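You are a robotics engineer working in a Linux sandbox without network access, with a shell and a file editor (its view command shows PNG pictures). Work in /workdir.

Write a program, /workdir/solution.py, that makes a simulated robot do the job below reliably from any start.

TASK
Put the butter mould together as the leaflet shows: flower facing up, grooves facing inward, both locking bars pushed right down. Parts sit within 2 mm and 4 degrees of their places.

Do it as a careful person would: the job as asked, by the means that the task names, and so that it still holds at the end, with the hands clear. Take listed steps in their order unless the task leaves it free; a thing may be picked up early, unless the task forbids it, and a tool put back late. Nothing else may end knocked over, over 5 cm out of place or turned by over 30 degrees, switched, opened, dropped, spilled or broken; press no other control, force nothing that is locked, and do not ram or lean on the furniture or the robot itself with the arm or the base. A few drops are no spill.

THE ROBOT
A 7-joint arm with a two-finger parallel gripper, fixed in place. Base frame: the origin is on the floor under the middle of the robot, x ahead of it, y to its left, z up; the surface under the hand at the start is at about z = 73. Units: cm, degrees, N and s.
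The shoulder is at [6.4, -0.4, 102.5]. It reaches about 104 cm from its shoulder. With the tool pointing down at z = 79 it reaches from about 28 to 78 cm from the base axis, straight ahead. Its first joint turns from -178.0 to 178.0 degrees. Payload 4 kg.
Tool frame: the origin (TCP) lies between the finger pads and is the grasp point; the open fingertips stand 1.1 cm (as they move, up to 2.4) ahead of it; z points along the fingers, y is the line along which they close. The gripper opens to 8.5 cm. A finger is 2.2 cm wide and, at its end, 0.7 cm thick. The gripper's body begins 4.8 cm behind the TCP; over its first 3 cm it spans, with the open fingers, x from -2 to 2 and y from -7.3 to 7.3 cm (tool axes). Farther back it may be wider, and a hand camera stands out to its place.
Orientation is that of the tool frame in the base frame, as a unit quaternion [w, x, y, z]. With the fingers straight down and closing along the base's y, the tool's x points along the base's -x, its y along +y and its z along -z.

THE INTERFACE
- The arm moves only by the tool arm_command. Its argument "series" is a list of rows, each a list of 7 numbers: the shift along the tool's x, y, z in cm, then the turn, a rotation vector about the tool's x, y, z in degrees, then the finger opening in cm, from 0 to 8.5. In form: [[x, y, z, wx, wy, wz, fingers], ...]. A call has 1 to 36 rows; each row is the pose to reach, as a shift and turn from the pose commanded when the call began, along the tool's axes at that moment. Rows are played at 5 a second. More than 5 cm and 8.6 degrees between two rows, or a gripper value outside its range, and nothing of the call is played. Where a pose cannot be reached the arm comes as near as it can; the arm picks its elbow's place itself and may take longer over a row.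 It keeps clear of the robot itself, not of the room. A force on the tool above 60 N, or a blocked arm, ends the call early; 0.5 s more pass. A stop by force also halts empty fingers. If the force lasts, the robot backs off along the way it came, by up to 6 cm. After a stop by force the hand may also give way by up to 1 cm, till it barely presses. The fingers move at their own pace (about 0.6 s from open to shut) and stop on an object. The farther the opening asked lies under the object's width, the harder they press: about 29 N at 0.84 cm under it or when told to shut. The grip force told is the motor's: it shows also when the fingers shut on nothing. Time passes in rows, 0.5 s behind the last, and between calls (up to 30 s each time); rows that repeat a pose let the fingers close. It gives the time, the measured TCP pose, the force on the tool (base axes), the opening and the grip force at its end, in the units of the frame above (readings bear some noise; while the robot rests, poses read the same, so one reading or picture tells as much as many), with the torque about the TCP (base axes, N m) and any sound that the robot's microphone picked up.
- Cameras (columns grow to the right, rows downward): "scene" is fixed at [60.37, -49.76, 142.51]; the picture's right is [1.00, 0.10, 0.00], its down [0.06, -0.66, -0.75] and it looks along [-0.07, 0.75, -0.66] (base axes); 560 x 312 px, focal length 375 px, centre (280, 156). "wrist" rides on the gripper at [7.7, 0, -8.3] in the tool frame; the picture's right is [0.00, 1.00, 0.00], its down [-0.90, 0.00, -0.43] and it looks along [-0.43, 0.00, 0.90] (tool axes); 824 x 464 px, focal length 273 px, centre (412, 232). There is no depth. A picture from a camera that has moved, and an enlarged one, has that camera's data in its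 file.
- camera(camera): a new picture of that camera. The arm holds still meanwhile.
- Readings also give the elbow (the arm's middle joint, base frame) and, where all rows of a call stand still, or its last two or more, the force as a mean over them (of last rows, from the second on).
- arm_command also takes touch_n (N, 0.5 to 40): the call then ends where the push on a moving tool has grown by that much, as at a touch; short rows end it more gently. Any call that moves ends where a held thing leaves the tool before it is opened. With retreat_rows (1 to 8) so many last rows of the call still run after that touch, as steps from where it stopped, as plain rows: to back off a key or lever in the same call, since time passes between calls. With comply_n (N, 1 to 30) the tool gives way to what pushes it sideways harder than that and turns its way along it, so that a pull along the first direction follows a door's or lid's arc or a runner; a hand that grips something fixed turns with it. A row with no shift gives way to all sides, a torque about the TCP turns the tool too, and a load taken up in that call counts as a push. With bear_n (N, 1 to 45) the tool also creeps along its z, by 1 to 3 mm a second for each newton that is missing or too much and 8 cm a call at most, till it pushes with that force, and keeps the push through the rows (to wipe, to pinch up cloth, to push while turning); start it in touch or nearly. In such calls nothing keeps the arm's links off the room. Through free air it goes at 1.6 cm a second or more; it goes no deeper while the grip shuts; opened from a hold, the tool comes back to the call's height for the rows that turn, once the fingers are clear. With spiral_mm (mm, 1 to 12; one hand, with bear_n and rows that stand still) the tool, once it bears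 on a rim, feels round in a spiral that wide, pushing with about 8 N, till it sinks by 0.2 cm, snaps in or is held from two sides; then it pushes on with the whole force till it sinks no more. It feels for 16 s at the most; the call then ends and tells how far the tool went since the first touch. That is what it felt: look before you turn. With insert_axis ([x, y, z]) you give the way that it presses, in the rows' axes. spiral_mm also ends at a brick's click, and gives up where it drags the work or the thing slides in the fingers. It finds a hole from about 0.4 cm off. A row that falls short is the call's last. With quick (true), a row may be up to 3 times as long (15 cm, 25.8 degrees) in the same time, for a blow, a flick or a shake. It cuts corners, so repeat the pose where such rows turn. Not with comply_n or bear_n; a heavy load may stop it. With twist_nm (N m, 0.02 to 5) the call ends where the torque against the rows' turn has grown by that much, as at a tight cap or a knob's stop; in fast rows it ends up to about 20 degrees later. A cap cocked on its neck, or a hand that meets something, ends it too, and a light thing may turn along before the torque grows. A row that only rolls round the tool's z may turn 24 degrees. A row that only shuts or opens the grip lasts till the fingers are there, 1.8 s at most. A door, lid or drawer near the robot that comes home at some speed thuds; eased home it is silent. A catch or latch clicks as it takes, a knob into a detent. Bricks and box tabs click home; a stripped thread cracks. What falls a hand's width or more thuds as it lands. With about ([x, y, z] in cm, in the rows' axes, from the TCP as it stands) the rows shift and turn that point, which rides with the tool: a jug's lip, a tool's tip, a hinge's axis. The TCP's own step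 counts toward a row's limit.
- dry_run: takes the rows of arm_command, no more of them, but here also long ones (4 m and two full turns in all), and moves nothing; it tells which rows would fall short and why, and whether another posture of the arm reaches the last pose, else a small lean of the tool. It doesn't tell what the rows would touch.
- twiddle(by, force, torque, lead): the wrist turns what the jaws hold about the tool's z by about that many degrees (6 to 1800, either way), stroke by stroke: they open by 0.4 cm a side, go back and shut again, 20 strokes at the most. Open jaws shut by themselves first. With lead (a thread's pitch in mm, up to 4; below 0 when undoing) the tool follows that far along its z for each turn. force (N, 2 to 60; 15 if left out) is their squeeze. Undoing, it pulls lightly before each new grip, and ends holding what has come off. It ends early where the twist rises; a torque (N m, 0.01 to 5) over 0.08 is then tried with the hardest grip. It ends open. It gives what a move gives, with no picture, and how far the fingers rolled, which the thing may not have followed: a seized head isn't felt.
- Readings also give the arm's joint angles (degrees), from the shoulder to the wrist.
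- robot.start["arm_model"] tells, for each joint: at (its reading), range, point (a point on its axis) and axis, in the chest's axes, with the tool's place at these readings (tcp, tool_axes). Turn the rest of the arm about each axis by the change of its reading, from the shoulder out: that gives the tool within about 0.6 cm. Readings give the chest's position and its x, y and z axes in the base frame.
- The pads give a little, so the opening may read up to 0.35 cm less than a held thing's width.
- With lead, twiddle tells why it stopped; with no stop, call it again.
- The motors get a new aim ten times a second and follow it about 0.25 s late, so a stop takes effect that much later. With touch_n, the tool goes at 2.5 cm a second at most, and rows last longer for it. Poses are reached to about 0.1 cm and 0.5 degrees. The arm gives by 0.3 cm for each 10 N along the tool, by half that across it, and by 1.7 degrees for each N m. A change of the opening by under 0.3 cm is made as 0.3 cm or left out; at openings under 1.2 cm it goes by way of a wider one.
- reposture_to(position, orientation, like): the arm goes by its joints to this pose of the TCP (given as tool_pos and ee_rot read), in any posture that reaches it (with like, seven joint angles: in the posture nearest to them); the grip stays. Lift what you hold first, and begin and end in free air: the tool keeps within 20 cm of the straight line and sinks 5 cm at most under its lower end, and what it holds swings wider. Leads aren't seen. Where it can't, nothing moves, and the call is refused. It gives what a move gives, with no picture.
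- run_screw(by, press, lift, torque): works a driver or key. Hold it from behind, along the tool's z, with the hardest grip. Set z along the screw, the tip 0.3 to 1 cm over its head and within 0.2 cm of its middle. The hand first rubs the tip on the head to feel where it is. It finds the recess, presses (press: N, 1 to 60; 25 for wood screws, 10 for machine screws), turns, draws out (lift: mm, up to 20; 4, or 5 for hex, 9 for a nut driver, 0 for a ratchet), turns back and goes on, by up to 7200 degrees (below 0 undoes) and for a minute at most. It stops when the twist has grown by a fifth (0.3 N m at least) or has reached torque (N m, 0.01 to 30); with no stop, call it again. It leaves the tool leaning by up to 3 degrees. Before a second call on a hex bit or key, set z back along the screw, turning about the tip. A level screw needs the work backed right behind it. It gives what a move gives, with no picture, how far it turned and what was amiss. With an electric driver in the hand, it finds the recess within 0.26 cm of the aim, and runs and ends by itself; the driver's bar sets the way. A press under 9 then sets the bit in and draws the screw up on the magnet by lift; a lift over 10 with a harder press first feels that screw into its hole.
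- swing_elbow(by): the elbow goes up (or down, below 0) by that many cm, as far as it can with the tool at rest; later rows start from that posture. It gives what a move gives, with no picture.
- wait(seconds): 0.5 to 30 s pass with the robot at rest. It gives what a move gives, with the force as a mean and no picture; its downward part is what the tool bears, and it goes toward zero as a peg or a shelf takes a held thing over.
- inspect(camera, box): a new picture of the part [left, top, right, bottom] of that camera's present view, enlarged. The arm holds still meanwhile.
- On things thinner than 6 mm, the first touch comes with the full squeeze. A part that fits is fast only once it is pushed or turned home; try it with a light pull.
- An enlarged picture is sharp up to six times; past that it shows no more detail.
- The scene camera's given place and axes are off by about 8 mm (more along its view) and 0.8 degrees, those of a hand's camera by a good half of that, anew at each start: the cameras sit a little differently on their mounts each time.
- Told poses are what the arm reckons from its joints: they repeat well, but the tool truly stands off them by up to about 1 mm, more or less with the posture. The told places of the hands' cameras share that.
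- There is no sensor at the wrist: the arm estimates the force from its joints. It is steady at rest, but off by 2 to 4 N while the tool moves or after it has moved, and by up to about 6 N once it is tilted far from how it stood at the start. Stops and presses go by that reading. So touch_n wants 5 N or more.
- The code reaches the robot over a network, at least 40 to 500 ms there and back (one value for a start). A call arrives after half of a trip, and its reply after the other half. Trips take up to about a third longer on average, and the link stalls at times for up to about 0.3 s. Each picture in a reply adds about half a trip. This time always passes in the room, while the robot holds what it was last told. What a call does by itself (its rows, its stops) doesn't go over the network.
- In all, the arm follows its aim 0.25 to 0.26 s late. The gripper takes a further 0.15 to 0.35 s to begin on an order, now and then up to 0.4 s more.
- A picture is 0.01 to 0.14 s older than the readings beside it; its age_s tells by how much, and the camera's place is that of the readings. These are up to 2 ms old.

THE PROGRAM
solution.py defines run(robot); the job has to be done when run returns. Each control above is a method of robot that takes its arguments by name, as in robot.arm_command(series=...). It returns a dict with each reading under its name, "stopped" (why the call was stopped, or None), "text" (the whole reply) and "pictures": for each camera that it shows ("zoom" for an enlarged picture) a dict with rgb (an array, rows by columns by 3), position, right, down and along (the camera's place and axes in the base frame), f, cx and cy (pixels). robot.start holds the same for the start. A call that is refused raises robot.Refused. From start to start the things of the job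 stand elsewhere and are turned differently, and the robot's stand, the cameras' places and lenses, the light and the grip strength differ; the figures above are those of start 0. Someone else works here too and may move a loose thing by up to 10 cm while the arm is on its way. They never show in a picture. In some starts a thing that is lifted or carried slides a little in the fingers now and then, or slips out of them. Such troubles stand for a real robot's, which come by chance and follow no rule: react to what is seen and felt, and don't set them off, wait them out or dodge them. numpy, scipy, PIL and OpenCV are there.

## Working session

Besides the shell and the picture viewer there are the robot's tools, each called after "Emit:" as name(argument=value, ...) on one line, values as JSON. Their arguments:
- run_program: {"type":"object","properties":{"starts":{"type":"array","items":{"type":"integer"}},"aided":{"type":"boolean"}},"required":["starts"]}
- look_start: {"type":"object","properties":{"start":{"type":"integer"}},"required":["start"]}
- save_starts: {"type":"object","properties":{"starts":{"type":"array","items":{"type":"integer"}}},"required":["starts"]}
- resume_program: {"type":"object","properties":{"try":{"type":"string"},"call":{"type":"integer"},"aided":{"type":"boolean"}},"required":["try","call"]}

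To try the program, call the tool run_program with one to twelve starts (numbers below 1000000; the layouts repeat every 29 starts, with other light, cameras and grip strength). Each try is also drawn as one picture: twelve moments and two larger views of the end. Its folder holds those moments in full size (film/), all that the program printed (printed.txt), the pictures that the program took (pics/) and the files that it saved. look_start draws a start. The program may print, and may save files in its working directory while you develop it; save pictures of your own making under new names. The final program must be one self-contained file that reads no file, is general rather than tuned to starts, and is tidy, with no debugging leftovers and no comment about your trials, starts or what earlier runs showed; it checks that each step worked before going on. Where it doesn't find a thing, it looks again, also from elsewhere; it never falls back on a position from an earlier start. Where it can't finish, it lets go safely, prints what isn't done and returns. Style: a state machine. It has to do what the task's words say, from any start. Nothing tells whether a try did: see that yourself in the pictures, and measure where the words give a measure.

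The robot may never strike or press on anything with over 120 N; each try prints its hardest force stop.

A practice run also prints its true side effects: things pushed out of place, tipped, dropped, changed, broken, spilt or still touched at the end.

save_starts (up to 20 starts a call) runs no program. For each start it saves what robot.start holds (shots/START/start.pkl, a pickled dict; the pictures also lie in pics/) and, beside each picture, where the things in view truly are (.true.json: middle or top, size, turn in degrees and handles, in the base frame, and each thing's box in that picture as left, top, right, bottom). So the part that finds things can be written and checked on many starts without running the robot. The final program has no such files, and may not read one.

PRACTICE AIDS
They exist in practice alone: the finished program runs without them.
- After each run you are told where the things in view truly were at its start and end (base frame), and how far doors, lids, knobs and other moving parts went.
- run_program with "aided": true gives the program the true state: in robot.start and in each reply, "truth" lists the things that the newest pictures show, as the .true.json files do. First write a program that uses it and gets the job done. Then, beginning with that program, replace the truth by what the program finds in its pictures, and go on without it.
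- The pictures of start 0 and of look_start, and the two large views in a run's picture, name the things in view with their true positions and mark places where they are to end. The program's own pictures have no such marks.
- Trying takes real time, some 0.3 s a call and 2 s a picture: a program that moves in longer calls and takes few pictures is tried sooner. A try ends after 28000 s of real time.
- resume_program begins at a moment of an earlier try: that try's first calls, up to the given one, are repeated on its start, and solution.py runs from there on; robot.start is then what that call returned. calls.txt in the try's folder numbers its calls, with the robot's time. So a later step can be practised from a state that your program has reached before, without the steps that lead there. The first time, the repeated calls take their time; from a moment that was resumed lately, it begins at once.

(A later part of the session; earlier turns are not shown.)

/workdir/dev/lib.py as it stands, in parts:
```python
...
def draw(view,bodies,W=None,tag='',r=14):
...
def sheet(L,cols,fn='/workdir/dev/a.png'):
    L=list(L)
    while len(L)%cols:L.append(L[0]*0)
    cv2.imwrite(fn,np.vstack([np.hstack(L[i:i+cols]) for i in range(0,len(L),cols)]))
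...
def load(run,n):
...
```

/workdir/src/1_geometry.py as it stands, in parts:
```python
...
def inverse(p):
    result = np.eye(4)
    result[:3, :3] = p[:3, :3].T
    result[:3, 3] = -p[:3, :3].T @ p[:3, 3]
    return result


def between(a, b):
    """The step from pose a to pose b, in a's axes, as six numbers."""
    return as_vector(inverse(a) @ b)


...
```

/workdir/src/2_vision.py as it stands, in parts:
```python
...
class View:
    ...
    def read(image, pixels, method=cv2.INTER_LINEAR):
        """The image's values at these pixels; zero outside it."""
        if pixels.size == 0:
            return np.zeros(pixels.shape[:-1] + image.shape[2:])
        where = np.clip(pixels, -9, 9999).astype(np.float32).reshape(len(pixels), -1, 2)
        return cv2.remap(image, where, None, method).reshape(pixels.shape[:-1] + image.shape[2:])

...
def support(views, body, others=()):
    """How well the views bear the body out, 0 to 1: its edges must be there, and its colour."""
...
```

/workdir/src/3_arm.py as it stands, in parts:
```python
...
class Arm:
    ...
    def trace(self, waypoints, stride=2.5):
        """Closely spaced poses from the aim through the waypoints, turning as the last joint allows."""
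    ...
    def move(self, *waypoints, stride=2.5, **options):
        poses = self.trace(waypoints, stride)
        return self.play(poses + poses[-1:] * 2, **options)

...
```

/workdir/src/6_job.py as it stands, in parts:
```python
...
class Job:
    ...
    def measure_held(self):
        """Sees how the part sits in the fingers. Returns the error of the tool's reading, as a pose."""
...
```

View /workdir/runs/012_start14/film.png

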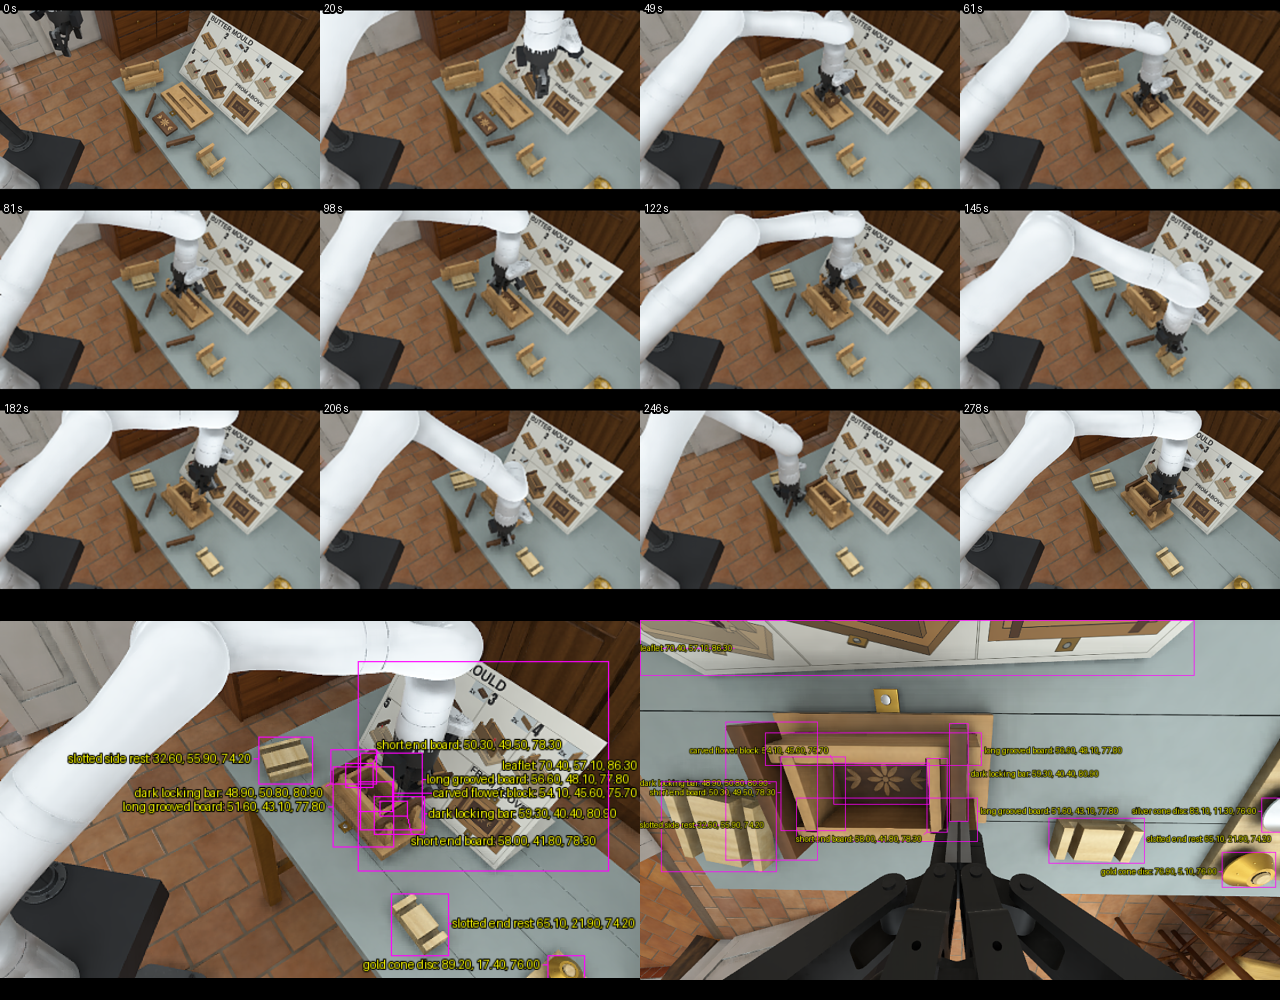

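Emit:
run_program(starts=[0,1,2,3,4,13,20,27], aided=true)

```text
start 0: the program ran to its end; ended at 304 s after 144 calls; force stops 0; side effects: none; picture: runs/013_start0/film.png
truly, at the start (base frame, cm): carved flower block middle [73.1, -3.3, 74.1], turned 144.0 degrees; long grooved board middle [36.3, 40.6, 77.4], turned -129.0 degrees; short end board middle [72.1, 11.8, 76.9], turned -17.0 degrees; dark locking bar middle [41.7, 24.1, 74.5], turned 92.0 degrees; long grooved board middle [40.9, 36.8, 77.4], turned 51.0 degrees; short end board middle [77.9, 10.1, 76.9], turned -17.0 degrees; dark locking bar middle [54.2, 13.3, 74.5], turned 72.0 degrees; slotted side rest middle [38.6, 38.7, 74.2], turned -39.0 degrees
truly, at the end (base frame, cm): carved flower block middle [57.6, 27.9, 75.7], turned 135.0 degrees; long grooved board middle [60.1, 30.4, 77.8], turned 135.0 degrees; short end board middle [53.8, 31.8, 78.3], turned -45.0 degrees; dark locking bar middle [52.4, 33.2, 80.9], turned 135.0 degrees; long grooved board middle [55.2, 25.4, 77.8], turned -45.0 degrees; short end board middle [61.5, 24.0, 78.3], turned -45.0 degrees; dark locking bar middle [62.9, 22.7, 80.9], turned 135.0 degrees; leaflet middle [77.6, 34.1, 86.3], turned -40.0 degrees; slotted end rest middle [75.0, 11.0, 74.2], turned -17.0 degrees; slotted side rest middle [38.6, 38.7, 74.2], turned -39.0 degrees; silver cone disc middle [86.6, -6.4, 76.0], turned -45.0 degrees; gold cone disc middle [92.8, -0.3, 76.0], turned -45.0 degrees; gold cone disc middle [80.5, -12.6, 76.0], turned -45.0 degrees

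start 1: the program ran to its end; ended at 266 s after 142 calls; force stops 0; side effects: none; picture: runs/013_start1/film.png
truly, at the start (base frame, cm): carved flower block middle [65.6, 6.4, 74.1], turned -21.0 degrees; long grooved board middle [30.4, 52.6, 77.4], turned -126.0 degrees; short end board middle [61.9, 25.9, 76.9], turned -53.0 degrees; dark locking bar middle [36.7, 31.9, 74.5], turned 101.0 degrees; long grooved board middle [35.2, 49.1, 77.4], turned 54.0 degrees; short end board middle [65.5, 21.2, 76.9], turned -53.0 degrees; dark locking bar middle [52.3, 22.4, 74.5], turned 80.0 degrees; gold cone disc middle [73.4, -5.5, 76.0], turned -45.0 degrees; silver cone disc middle [79.6, -11.7, 76.0], turned -45.0 degrees; silver cone disc middle [79.5, 0.7, 76.0], turned -45.0 degrees; silver cone disc middle [85.7, -17.8, 76.0], turned -45.0 degrees; gold cone disc middle [85.7, -5.5, 76.0], turned -45.0 degrees
truly, at the end (base frame, cm): carved flower block middle [50.6, 35.0, 75.7], turned -45.0 degrees; long grooved board middle [53.1, 37.5, 77.8], turned 135.0 degrees; short end board middle [46.7, 38.9, 78.3], turned -45.0 degrees; dark locking bar middle [45.4, 40.2, 80.9], turned 135.0 degrees; long grooved board middle [48.1, 32.5, 77.8], turned -45.0 degrees; short end board middle [54.5, 31.1, 78.3], turned -45.0 degrees; dark locking bar middle [55.8, 29.8, 80.9], turned 135.0 degrees; slotted end rest middle [63.7, 23.6, 74.2], turned -53.0 degrees; leaflet middle [64.7, 50.2, 86.3], turned -46.0 degrees; slotted side rest middle [32.7, 50.9, 74.2], turned -36.0 degrees; silver cone disc middle [79.5, 0.7, 76.0], turned -45.0 degrees; gold cone disc middle [85.7, 6.8, 76.0], turned -45.0 degrees; gold cone disc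 middle [73.4, -5.5, 76.0], turned -45.0 degrees

start 2: the program ran to its end; ended at 298 s after 152 calls; force stops 0; side effects: none; picture: runs/013_start2/film.png
truly, at the start (base frame, cm): carved flower block middle [69.7, -4.1, 74.1], turned -39.0 degrees; long grooved board middle [36.9, 42.0, 77.4], turned -153.0 degrees; short end board middle [65.3, 13.2, 76.9], turned -53.0 degrees; dark locking bar middle [44.8, 21.6, 74.5], turned 147.0 degrees; long grooved board middle [39.6, 36.6, 77.4], turned 27.0 degrees; short end board middle [68.9, 8.4, 76.9], turned -53.0 degrees; dark locking bar middle [54.6, 10.4, 74.5], turned -93.0 degrees; slotted side rest middle [38.3, 39.3, 74.2], turned -63.0 degrees; slotted end rest middle [67.1, 10.8, 74.2], turned -53.0 degrees; leaflet middle [67.9, 44.6, 86.3], turned -38.0 degrees
truly, at the end (base frame, cm): carved flower block middle [57.6, 28.0, 75.7], turned -45.0 degrees; long grooved board middle [60.1, 30.4, 77.8], turned 135.0 degrees; short end board middle [53.7, 31.8, 78.3], turned -45.0 degrees; dark locking bar middle [62.8, 22.7, 80.9], turned 135.0 degrees; long grooved board middle [55.1, 25.5, 77.8], turned -45.0 degrees; short end board middle [61.5, 24.1, 78.3], turned -45.0 degrees; dark locking bar middle [52.4, 33.2, 80.9], turned -45.0 degrees; slotted end rest middle [67.0, 10.9, 74.2], turned -55.0 degrees; leaflet middle [67.9, 44.6, 86.3], turned -38.0 degrees; slotted side rest middle [38.3, 39.2, 74.2], turned -64.0 degrees; silver cone disc middle [86.6, -6.4, 76.0], turned -45.0 degrees; gold cone disc middle [92.8, -0.3, 76.0], turned -45.0 degrees; gold cone disc middle [80.5, -12.6, 76.0], turned -45.0 degrees

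start 3: the program ran to its end; ended at 88 s after 47 calls; force stops 0; side effects: bm stamp is still touched; picture: runs/013_start3/film.png
truly, at the start (base frame, cm): carved flower block middle [62.9, 6.7, 74.1], turned -18.0 degrees; long grooved board middle [28.1, 50.1, 77.4], turned -127.0 degrees; short end board middle [68.3, 18.8, 76.9], turned -51.0 degrees; dark locking bar middle [36.7, 40.0, 74.5], turned 116.0 degrees; long grooved board middle [33.0, 46.6, 77.4], turned 53.0 degrees; short end board middle [72.1, 14.2, 76.9], turned -51.0 degrees; dark locking bar middle [51.0, 19.5, 74.5], turned -116.0 degrees; slotted side rest middle [30.6, 48.4, 74.2], turned -37.0 degrees
truly, at the end (base frame, cm): carved flower block middle [50.6, 35.0, 76.1], turned -45.0 degrees; long grooved board middle [28.1, 50.1, 77.4], turned -127.0 degrees; short end board middle [68.3, 18.8, 76.9], turned -51.0 degrees; dark locking bar middle [36.7, 40.0, 74.5], turned 116.0 degrees; long grooved board middle [33.0, 46.6, 77.4], turned 53.0 degrees; short end board middle [72.1, 14.2, 76.9], turned -51.0 degrees; dark locking bar middle [51.0, 19.5, 74.5], turned -116.0 degrees; leaflet middle [66.1, 47.1, 86.3], turned -49.0 degrees; slotted side rest middle [30.6, 48.4, 74.2], turned -37.0 degrees; slotted end rest middle [70.2, 16.5, 74.2], turned -51.0 degrees; silver cone disc middle [79.5, 0.7, 76.0], turned -45.0 degrees; gold cone disc middle [85.7, 6.8, 76.0], turned -45.0 degrees
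Traceback (most recent call last):
  File "solution.py", line 1296, in run
    job.run()
    ~~~~~~~^^
  File "solution.py", line 1054, in run
    state = getattr(self, state.name.lower())()
  File "solution.py", line 1273, in g
    r = f(self, *a)
  File "solution.py", line 1187, in insert
    raise Trouble("it does not go in")
<run_path>.Trouble: it does not go in

start 4: the program ran to its end; ended at 362 s after 174 calls; force stops 0; side effects: none; picture: runs/013_start4/film.png
truly, at the start (base frame, cm): carved flower block middle [68.3, 13.3, 74.1], turned -51.0 degrees; long grooved board middle [40.5, 44.4, 77.4], turned -105.0 degrees; short end board middle [79.7, 15.5, 76.9], turned -61.0 degrees; dark locking bar middle [44.8, 27.5, 74.5], turned 37.0 degrees; long grooved board middle [46.3, 42.8, 77.4], turned 75.0 degrees; short end board middle [82.7, 10.2, 76.9], turned -61.0 degrees; dark locking bar middle [54.1, 17.0, 74.5], turned 44.0 degrees; gold cone disc middle [84.0, -9.0, 76.0], turned -45.0 degrees
truly, at the end (base frame, cm): carved flower block middle [61.2, 31.5, 75.7], turned -45.0 degrees; long grooved board middle [63.6, 34.0, 77.8], turned 135.0 degrees; short end board middle [57.3, 35.4, 78.3], turned -45.0 degrees; dark locking bar middle [55.9, 36.7, 80.9], turned 135.0 degrees; long grooved board middle [58.7, 29.0, 77.8], turned -45.0 degrees; short end board middle [65.0, 27.7, 78.3], turned -45.0 degrees; dark locking bar middle [66.4, 26.2, 80.9], turned 135.0 degrees; slotted side rest middle [43.4, 43.6, 74.2], turned -15.0 degrees; leaflet middle [74.1, 50.0, 86.3], turned -45.0 degrees; slotted end rest middle [81.2, 12.8, 74.2], turned -61.0 degrees

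start 13: the program ran to its end; ended at 60 s after 21 calls; force stops 0; side effects: none; picture: runs/013_start13/film.png
truly, at the start (base frame, cm): carved flower block middle [84.4, 5.7, 74.1], turned -59.0 degrees; long grooved board middle [36.6, 44.0, 77.4], turned -125.0 degrees; short end board middle [72.7, 16.7, 76.9], turned -41.0 degrees; dark locking bar middle [44.0, 29.3, 74.5], turned -155.0 degrees; long grooved board middle [41.5, 40.6, 77.4], turned 55.0 degrees; short end board middle [77.3, 12.8, 76.9], turned -41.0 degrees; dark locking bar middle [59.1, 14.7, 74.5], turned -20.0 degrees; gold cone disc middle [84.0, -9.0, 76.0], turned -45.0 degrees
truly, at the end (base frame, cm): carved flower block middle [60.4, 30.3, 76.3], turned -81.0 degrees; long grooved board middle [36.6, 44.0, 77.4], turned -125.0 degrees; short end board middle [72.7, 16.7, 76.9], turned -41.0 degrees; dark locking bar middle [44.0, 29.3, 74.5], turned -155.0 degrees; long grooved board middle [41.5, 40.6, 77.4], turned 55.0 degrees; short end board middle [77.3, 12.8, 76.9], turned -41.0 degrees; dark locking bar middle [59.1, 14.7, 74.5], turned -20.0 degrees; leaflet middle [75.5, 43.0, 86.3], turned -35.0 degrees; slotted end rest middle [75.0, 14.7, 74.2], turned -41.0 degrees; slotted side rest middle [39.1, 42.3, 74.2], turned -35.0 degrees
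un
    state = getattr(self, state.name.lower())()
  File "solution.py", line 1273, in g
    r = f(self, *a)
  File "solution.py", line 1156, in carry
    self.travel(self.arm.in_reach(raised(move.goal, ENTRY[move.part.shape] + 3.2) @ move.grip))
    ~~~~~~~~~~~^^^^^^^^^^^^^^^^^^^^^^^^^^^^^^^^^^^^^^^^^^^^^^^^^^^^^^^^^^^^^^^^^^^^^^^^^^^^^^^^
  File "solution.py", line 1065, in travel
    stopped = self.arm.play(poses + poses[-1:] * 2, opening)
  File "solution.py", line 676, in play
    raise Dropped("the part slipped out of the fingers")
<run_path>.Dropped: the part slipped out of the fingers

start 20: the program ran to its end; ended at 55 s after 20 calls; force stops 0; side effects: none; picture: runs/013_start20/film.png
truly, at the start (base frame, cm): carved flower block middle [53.0, 18.5, 74.1], turned 97.0 degrees; long grooved board middle [72.1, -30.3, 77.4], turned 14.0 degrees; short end board middle [69.9, 13.2, 76.9], turned 87.0 degrees; dark locking bar middle [82.3, -10.8, 74.5], turned -172.0 degrees; long grooved board middle [70.6, -24.5, 77.4], turned -166.0 degrees; short end board middle [70.3, 19.2, 76.9], turned 87.0 degrees; dark locking bar middle [73.9, 6.5, 74.5], turned -94.0 degrees; leaflet middle [50.3, -12.4, 86.3], turned 89.0 degrees; gold cone disc middle [64.6, 35.8, 76.0], turned 90.0 degrees; slotted end rest middle [70.1, 16.2, 74.2], turned 87.0 degrees; silver cone disc middle [64.6, 44.5, 76.0], turned 90.0 degrees; silver cone disc middle [73.3, 35.8, 76.0], turned 90.0 degrees
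truly, at the end (base frame, cm): carved flower block middle [52.8, 18.5, 74.1], turned 98.0 degrees; long grooved board middle [72.1, -30.3, 77.4], turned 14.0 degrees; short end board middle [69.9, 13.2, 76.9], turned 87.0 degrees; dark locking bar middle [82.3, -10.8, 74.5], turned -172.0 degrees; long grooved board middle [70.6, -24.5, 77.4], turned -166.0 degrees; short end board middle [70.3, 19.2, 76.9], turned 87.0 degrees; dark locking bar middle [73.9, 6.5, 74.5], turned -94.0 degrees; slotted end rest middle [70.1, 16.2, 74.2], turned 87.0 degrees; gold cone disc middle [64.6, 35.8, 76.0], turned 90.0 degrees; silver cone disc middle [73.3, 35.8, 76.0], turned 90.0 degrees; silver cone disc middle [64.6, 44.5, 76.0], turned 90.0 degrees; leaflet middle [50.3, -12.4, 86.3], turned 89.0 degrees; gold cone disc middle [73.3, 44.5, 76.0], turned 90.0 degrees; pegged draining board middle [73.3, 44.5, 75.0], turned 90.0 degrees; gold cone disc middle [82.0, 35.8, 76.0], turned 90.0 degrees; gold cone disc middle [64.6, 53.2, 76.0], turned 90.0 degrees
()
    ~~~~~~~^^
  File "solution.py", line 1054, in run
    state = getattr(self, state.name.lower())()
  File "solution.py", line 1273, in g
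    r = f(self, *a)
  File "solution.py", line 1151, in grasp
    arm.move(raised(arm.aim, 3), stride=0.6)
    ~~~~~~~~^^^^^^^^^^^^^^^^^^^^^^^^^^^^^^^^
  File "solution.py", line 683, in move
    return self.play(poses + poses[-1:] * 2, **options)
           ~~~~~~~~~^^^^^^^^^^^^^^^^^^^^^^^^^^^^^^^^^^^
  File "solution.py", line 676, in play
    raise Dropped("the part slipped out of the fingers")
<run_path>.Dropped: the part slipped out of the fingers

start 27: the program ran to its end; ended at 313 s after 147 calls; force stops 0; side effects: none; picture: runs/013_start27/film.png
truly, at the start (base frame, cm): carved flower block middle [75.6, 6.5, 74.1], turned -26.0 degrees; long grooved board middle [40.6, 42.0, 77.4], turned -131.0 degrees; short end board middle [77.1, 17.5, 76.9], turned -18.0 degrees; dark locking bar middle [63.3, 14.1, 74.5], turned 84.0 degrees; long grooved board middle [45.1, 38.1, 77.4], turned 49.0 degrees; short end board middle [82.7, 15.7, 76.9], turned -18.0 degrees; dark locking bar middle [57.0, 10.1, 74.5], turned 35.0 degrees; slotted side rest middle [42.8, 40.1, 74.2], turned -41.0 degrees
truly, at the end (base frame, cm): carved flower block middle [64.7, 27.9, 75.7], turned -45.0 degrees; long grooved board middle [67.2, 30.4, 77.8], turned 135.0 degrees; short end board middle [60.9, 31.8, 78.3], turned -45.0 degrees; dark locking bar middle [59.5, 33.2, 80.9], turned 135.0 degrees; long grooved board middle [62.2, 25.4, 77.8], turned -45.0 degrees; short end board middle [68.6, 24.1, 78.3], turned -45.0 degrees; dark locking bar middle [69.9, 22.7, 80.9], turned 135.0 degrees; slotted end rest middle [80.0, 16.6, 74.2], turned -19.0 degrees; leaflet middle [78.3, 44.9, 86.3], turned -45.0 degrees; slotted side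 rest middle [42.9, 40.0, 74.2], turned -41.0 degrees; silver cone disc middle [93.7, -6.4, 76.0], turned -45.0 degrees; gold cone disc middle [99.8, -0.3, 76.0], turned -45.0 degrees; gold cone disc middle [87.5, -12.6, 76.0], turned -45.0 degrees
```

```bash
cd /workdir; cat > dev/tr.sh <<'E'
#!/bin/bash
# usage: tr.sh run from-regex [lines]
grep -v ' pic \|^  File\|^    ' /workdir/runs/$1/trace.txt | sed -n "/$2/,\$p" | sed "s/arm_command //; s/  */ /g; s/\[ /[/g; s/ \]/]/g; s/-0\. /0 /g; s/ 0\. / 0 /g; s/drifts.*//" | cut -c1-230 | head -${3:-60}
E
chmod +x dev/tr.sh; dev/tr.sh 013_start3 ^CHOOSE 48; echo; dev/tr.sh 013_start13 ^CHOOSE 14; echo;  dev/tr.sh 013_start20 ^CHOOSE 12; grep -A14 '^#21 ' runs/013_start13/texts.txt | tail -3
```

```text
CHOOSE 
 grip [0 0 2.92 0 0 180.] open 7.5 goal [0. 0 1.6 0 0 180.] rolls -25 -83
APPROACH flower block
 #15 n=18 [26.28 -4.91 27.91 6.45 -3.22 -61.49 7.5] -> [62.86, 6.75, 79.53] F [1.1, 0.2, 0.1] gap 7.51 t 40.9 
GRASP flower block
 #17 n=6 [0.38 0.01 3.55 0.25 -1.69 0.03 7.5] {'touch_n': 10} -> [63.16, 6.64, 76.0] F [-0.1, -0.1, 0.5] gap 7.51 t 44.0 
 #18 n=6 [0. 0 0. 0 0. 0 4.3] -> [63.16, 6.64, 76.02] F [-0.1, 0.0, 0.8] gap 5.48 t 46.3 
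 #19 n=7 [-0.08 -0.02 -3. 0 0 0 4.3] -> [63.2, 6.65, 78.97] F [0.3, -0.7, -1.3] gap 5.48 t 48.5 
CARRY flower block
 #20 n=20 [-21.17 -23.02 -1.72 0.12 1.75 26.41 4.3] -> [50.38, 35.1, 81.4] F [0.4, -0.6, -0.9] gap 5.48 t 53.3 
ALIGN flower block
 held change [0.22 0.03 -0.07 0.19 1.9 0.13] in tool [-0.17 0.03 3.03] y-axis [0.1 57.3 -0.28] sup [0.88, 0.97] 
 #23 n=8 [0.37 -0.04 2.54 0.48 -1.49 0.33 4.3] -> [50.71, 34.87, 78.86] F [0.0, 0.4, 0.3] gap 5.48 t 56.8 
 held change [-0.01 0.02 0.02 0.09 0 0.07] in tool [-0.16 0.05 3.01] y-axis [0.17 57.3 -0.38] sup [0.92, 0.94] 
 #26 n=5 [0.02 -0.03 0.07 0.2 -0.03 0.03 4.3] -> [50.76, 34.96, 78.78] F [-0.1, -0.5, -0.2] gap 5.48 t 59.8 
 off seat [0.02 -0.1 1.19 -0.07 0.1 -0.08]
INSERT flower block
 #27 n=8 [0.04 0.05 1.3 0 0 0. 4.3] {'touch_n': 6} -> [50.73, 34.92, 78.04] F [-0.5, 0.2, 1.5] gap 5.48 t 61.9 stopped in row 7: the force on the tool changed by as much a 
 #28 n=4 [-0.01 0.03 -0.85 -0.04 -0.06 -0.15 4.3] -> [50.72, 34.86, 78.87] F [0.3, 0.1, -1.6] gap 5.48 t 63.5 
 off seat [-0.02 0 1.28 -0.17 0.06 -0.18]
ALIGN flower block
 held change [0.01 0.01 -0.02 0.04 -0.11 -0.05] in tool [-0.17 0.06 3.03] y-axis [0.13 57.3 -0.42] sup [0.93, 0.98] 
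 off seat [-0.03 0.02 1.24 -0.12 0.07 -0.17]
INSERT flower block
 #31 n=8 [0.02 0 1.35 0 0 0 4.3] {'touch_n': 6} -> [50.75, 34.91, 78.06] F [0.4, -0.5, 0.6] gap 5.48 t 66.7 stopped in row 7: the force on the tool changed by as much a 
 #32 n=4 [-0.03 0.03 -0.87 0.02 -0.06 -0.09 4.3] -> [50.73, 34.87, 78.94] F [0.4, 0.7, -1.9] gap 5.48 t 68.3 
 off seat [-0.03 0 1.31 -0.17 0.17 -0.17]
ALIGN flower block
 held change [0.01 -0.01 0 -0.03 -0.07 -0.05] in tool [-0.19 0.05 3.03] y-axis [0.07 57.3 -0.39] sup [0.97, 0.87] 
 off seat [-0.03 -0.01 1.32 -0.12 -0.01 -0.22]
INSERT flower block
 #35 n=8 [0.02 0.03 1.42 0 0 0 4.3] {'touch_n': 6} -> [50.69, 34.92, 77.95] F [0.9, -0.5, 0.2] gap 5.48 t 71.5 stopped in row 6: the force on the tool changed by as much a 
 #36 n=4 [0.01 0 -0.97 0.07 -0.01 0.05 4.3] -> [50.71, 34.87, 78.99] F [0.7, -1.4, -1.1] gap 5.48 t 73.0 
 off seat [-0.01 0.01 1.37 -0.07 -0.12 -0.22]
ALIGN flower block
 held change [-0.01 0 0.01 0.01 0.11 -0.03] in tool [-0.18 0.05 3.02] y-axis [0.04 57.3 -0.41] sup [0.95, 0.95] 
 #39 n=5 [0. -0.02 0.15 -0.11 -0.14 -0.22 4.3] -> [50.71, 34.87, 78.83] F [0.1, -0.7, -0.4] gap 5.48 t 76.0 
 #40 n=5 [0 -0.01 0.01 -0.01 -0.07 -0.1 4.3] -> [50.73, 34.93, 78.84] F [0.8, -1.0, -0.9] gap 5.48 t 77.7 
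 #41 n=5 [0.01 0.01 0.02 0.01 -0.02 0.1 4.3] -> [50.79, 34.89, 78.85] F [0.7, -0.7, -0.4] gap 5.48 t 79.5 
 off seat [-0.05 -0.05 1.25 -0.04 -0.09 -0.05]
INSERT flower block
 #42 n=8 [0.02 0.04 1.32 0 0 0 4.3] {'touch_n': 6} -> [50.73, 34.95, 78.04] F [0.2, -0.9, 0.6] gap 5.48 t 81.5 stopped in row 7: the force on the tool changed by as much a 
 #43 n=4 [0.01 0.04 -0.86 -0.03 0.05 -0.03 4.3] -> [50.74, 34.89, 78.87] F [0.3, 0.1, -2.0] gap 5.48 t 83.1 
 off seat [-0.01 -0.02 1.27 -0.04 -0.09 -0.05]
ALIGN flower block
 held change [0.01 0 -0.01 0 -0.06 -0.] in tool [-0.18 0.05 3.02] y-axis [0.03 57.3 -0.41] sup [0.95, 0.88] 
 #46 n=5 [0.01 -0.01 0.05 -0.06 0.27 -0.1 4.3] -> [50.74, 34.9, 78.82] F [-0.1, -0.2, 0.0] gap 5.48 t 86.1 
 off seat [0. 0 1.19 0.16 0.04 -0.07]

CHOOSE 
 grip [1.07 0 3.3 49.61 0 173.03] open 7.5 goal [0. 0 1.6 0 0 180.] rolls -76 -91
APPROACH flower block
 #15 n=27 [-27.03 -7.65 15.1 -32.45 -22.46 162.88 7.5] -> [78.66, 11.09, 91.68] F [0.0, -0.3, 1.0] gap 7.52 t 44.8 
 #16 n=11 [1.77 -1.13 13.57 -2.56 5.89 38.36 7.5] -> [83.8, 6.53, 79.72] F [-0.2, 0.3, 1.0] gap 7.52 t 47.8 
GRASP flower block
 #18 n=6 [-1.92 -0.03 2.84 -0.04 -0.61 0.08 7.5] {'touch_n': 10} -> [83.83, 6.65, 76.36] F [-1.1, -0.1, 1.5] gap 7.52 t 50.8 
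 #19 n=6 [0. 0 0. 0 0. 0 4.3] -> [83.83, 6.65, 76.36] F [-0.6, -0.1, 1.7] gap 5.47 t 53.1 
 #20 n=7 [1.58 0 -2.55 0 0 0 4.3] -> [83.81, 6.63, 79.33] F [-2.4, 0.6, 1.0] gap 5.47 t 55.3 
CARRY flower block
 #21 n=21 [-27.61 6.7 -19.93 7.45 0.22 -11.72 4.3] -> [60.6, 32.27, 82.41] F [-0.4, 0.3, 1.3] gap 4.32 t 59.9 stopped in row 19: the held thing left the tool; the command 
Traceback (most recent call last):
<run_path>.Dropped: the part slipped out of the fingers


CHOOSE 
 grip [0. 0 2.92 0 0 0.] open 7.5 goal [0. 0 1.6 0 0. 0.] rolls 76 -82
APPROACH flower block
 #15 n=24 [-10.72 21.27 11.41 3.01 -4.37 -164.2 7.5] -> [57.18, 11.67, 92.37] F [-2.9, -0.1, 0.3] gap 7.52 t 44.4 
 #16 n=13 [1.29 -8.18 12.68 1.09 1.04 -57.28 7.5] -> [53.0, 18.44, 79.51] F [-2.5, -0.8, 2.0] gap 7.52 t 47.9 
GRASP flower block
 #18 n=6 [-0.03 0 3.73 -0.29 0.38 0.04 7.5] {'touch_n': 10} -> [53.0, 18.47, 75.81] F [-1.5, -1.2, -0.5] gap 7.52 t 51.2 
 #19 n=6 [0. 0 0. 0 0. 0 4.3] -> [53.0, 18.46, 75.83] F [-1.8, -1.7, 0.0] gap 5.48 t 53.6 
 #20 n=7 [0.02 0 -3. 0 0 0 4.3] -> [52.98, 18.41, 78.23] F [-2.7, -1.3, -1.6] gap 4.32 t 55.1 stopped in row 5: the held thing left the tool; the commande 
Traceback (most recent call last):
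<run_path>.Dropped: the part slipped out of the fingers

chest axes: [[1.0, 0.0, 0.0], [0.0, 1.0, 0.0], [0.0, 0.0, 1.0]]
heard: thud
stopped in row 19: the held thing left the tool; the commanded pose is now the measured one
```

```bash
cd /workdir; cat > dev/sum.py <<'E'
import sys,re,glob
for pat in sys.argv[1:]:
  for r in sorted(glob.glob(f'/workdir/runs/{pat}*')):
    L=open(r+'/trace.txt').read().split('\n');out=[];first=False
    for l in L:
        m=re.match(r'^([A-Z_]+) ',l)
        if m:
            s=m.group(1)
            if s=='CARRY': out.append('|'+l.split()[1][0]);first=True
            elif s=='INSERT': out.append('I')
            elif s in('ORIENT','CALIBRATE','CHOOSE','GRASP','ALIGN','RELEASE','CHECK'): pass
            else: out.append(s[:3].lower() if s!='APPROACH' else 'a')
        if 'held change' in l:
            v=[float(x) for x in l[l.index('[')+1:l.index(']')].split()]
            if abs(v[0])>.2 or abs(v[2])>.25 or abs(v[4])>1.2: out.append(f'({v[0]:.1f},{v[2]:.1f},{v[4]:.0f})')
        if l.startswith('!'): out.append('['+l[1:60]+']')
        if l.startswith('Traceback'): out.append('CRASH')
    print(r.split('/')[-1],' '.join(out))
E
python dev/sum.py 013
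```

```text
013_start0 a |f I a |l I I a |l I a |e I a |e I a |l I pre a |l I pre
013_start1 a |f (0.0,-0.7,-1) I a |l I a |l I a |e (-0.1,-0.5,1) I a |e I a |l I pre a |l I pre
013_start13 a |f CRASH
013_start2 a |f I I a |l I a |l I a |e I a |e I a |l I pre a |l I pre
013_start20 a CRASH
013_start27 a |f (-0.1,-0.4,-0) I a |l I a |l I a |e I a |e I a |l I pre a |l I pre
013_start3 a |f (0.2,-0.1,2) I I I I I CRASH
013_start4 a |f I I I a |l I I a |l I a |e (0.0,-0.3,-0) I (0.0,-0.1,-3) I a |e I a |l I pre a |l I pre
```

```bash
cd /workdir/dev; cat > t_held.py <<'E'
from lib import *
out=[]
for a in sys.argv[1:]:
    r,n=a.split(':')
    j=load(r,int(n));g=j.move.grip
    j.measure_held()
    print(a,between(inverse(g),inverse(j.move.grip)),'rel goal',between(j.move.goal,j.move.part.pose),[round(support([v],j.move.part),2) for v in j.views])
    out+=[draw(v,j.table.bodies+[j.move.part],tag=a,r=14) for v in j.views]
sheet(out,2)
E
grep -n 'pic' ../runs/013_start3/trace.txt | sed -n 10,16p; grep -n 'pic' ../runs/013_start4/trace.txt | sed -n 10,16p; python t_held.py 013_start3:29 013_start4:24
```

```text
39:  #21 pic wrist 472
40:  #22 pic scene 1369
43:  #24 pic wrist 485
44:  #25 pic scene 1369
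53:  #29 pic wrist 485
54:  #30 pic scene 1369
62:  #33 pic wrist 487
41:  #22 pic wrist 447
42:  #23 pic scene 1560
45:  #25 pic wrist 452
46:  #26 pic scene 1619
54:  #29 pic wrist 457
55:  #30 pic scene 1619
63:  #33 pic wrist 454
013_start3:29 [ 0.01  0.01 -0.02  0.04 -0.11 -0.05] rel goal [-0.03  0.02  1.24 -0.12  0.07 -0.17] [0.93, 0.98]Traceback (most recent call last):
  File "/workdir/dev/t_held.py", line 5, in <module>
    j=load(r,int(n));g=j.move.grip
  File "/workdir/dev/lib.py", line 30, in load
    d=pickle.load(open(f[0],'rb'))
                       ~^^^
IndexError: list index out of range
```

View /workdir/dev/a.png

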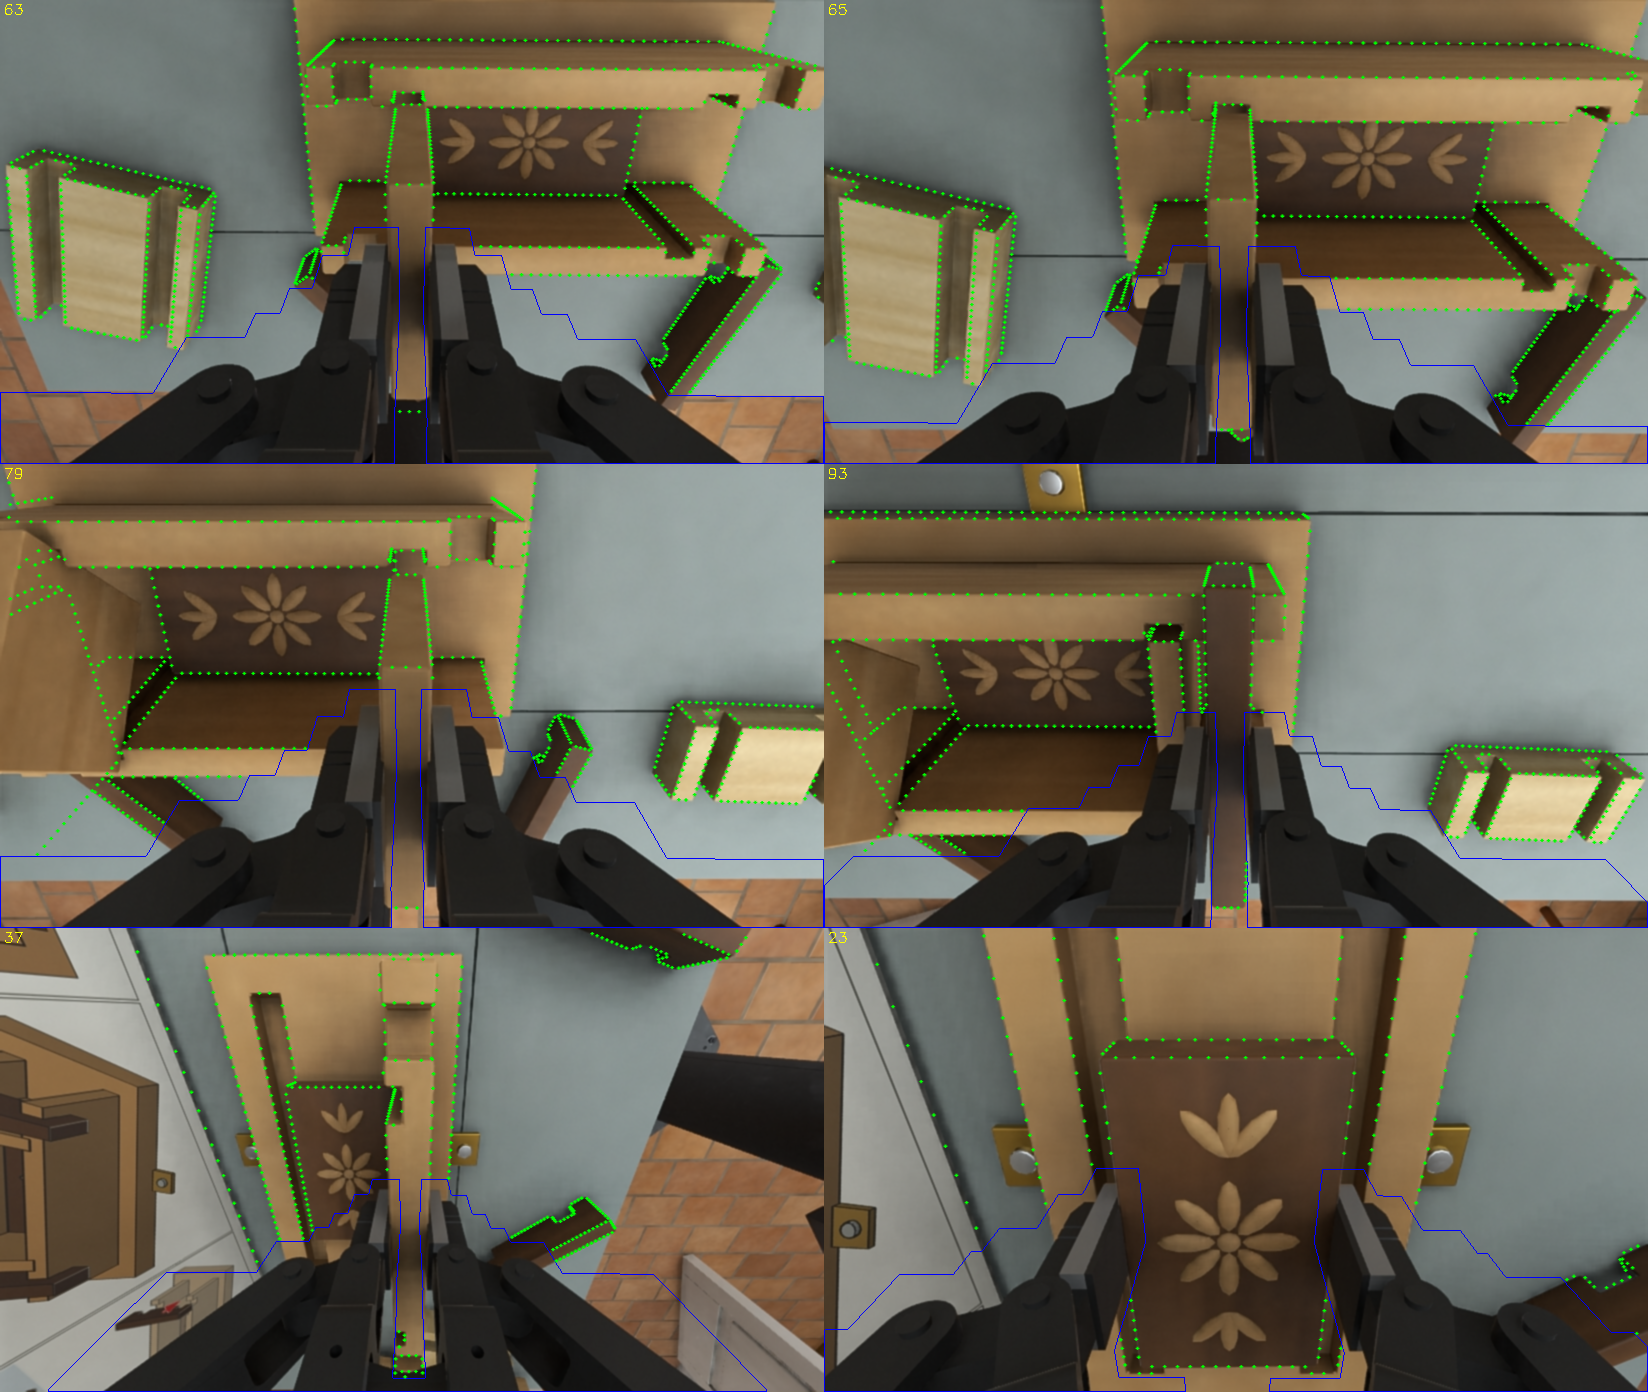

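```bash
cd /workdir/dev; python t_held.py 013_start3:29 013_start4:25
```

```text
013_start3:29 [ 0.01  0.01 -0.02  0.04 -0.11 -0.05] rel goal [-0.03  0.02  1.24 -0.12  0.07 -0.17] [0.93, 0.98]
013_start4:25 [-0.03 -0.    0.03  0.03  0.14  0.01] rel goal [ 0.04 -0.01  1.22 -0.    0.22 -0.01] [0.99, 0.96]
```

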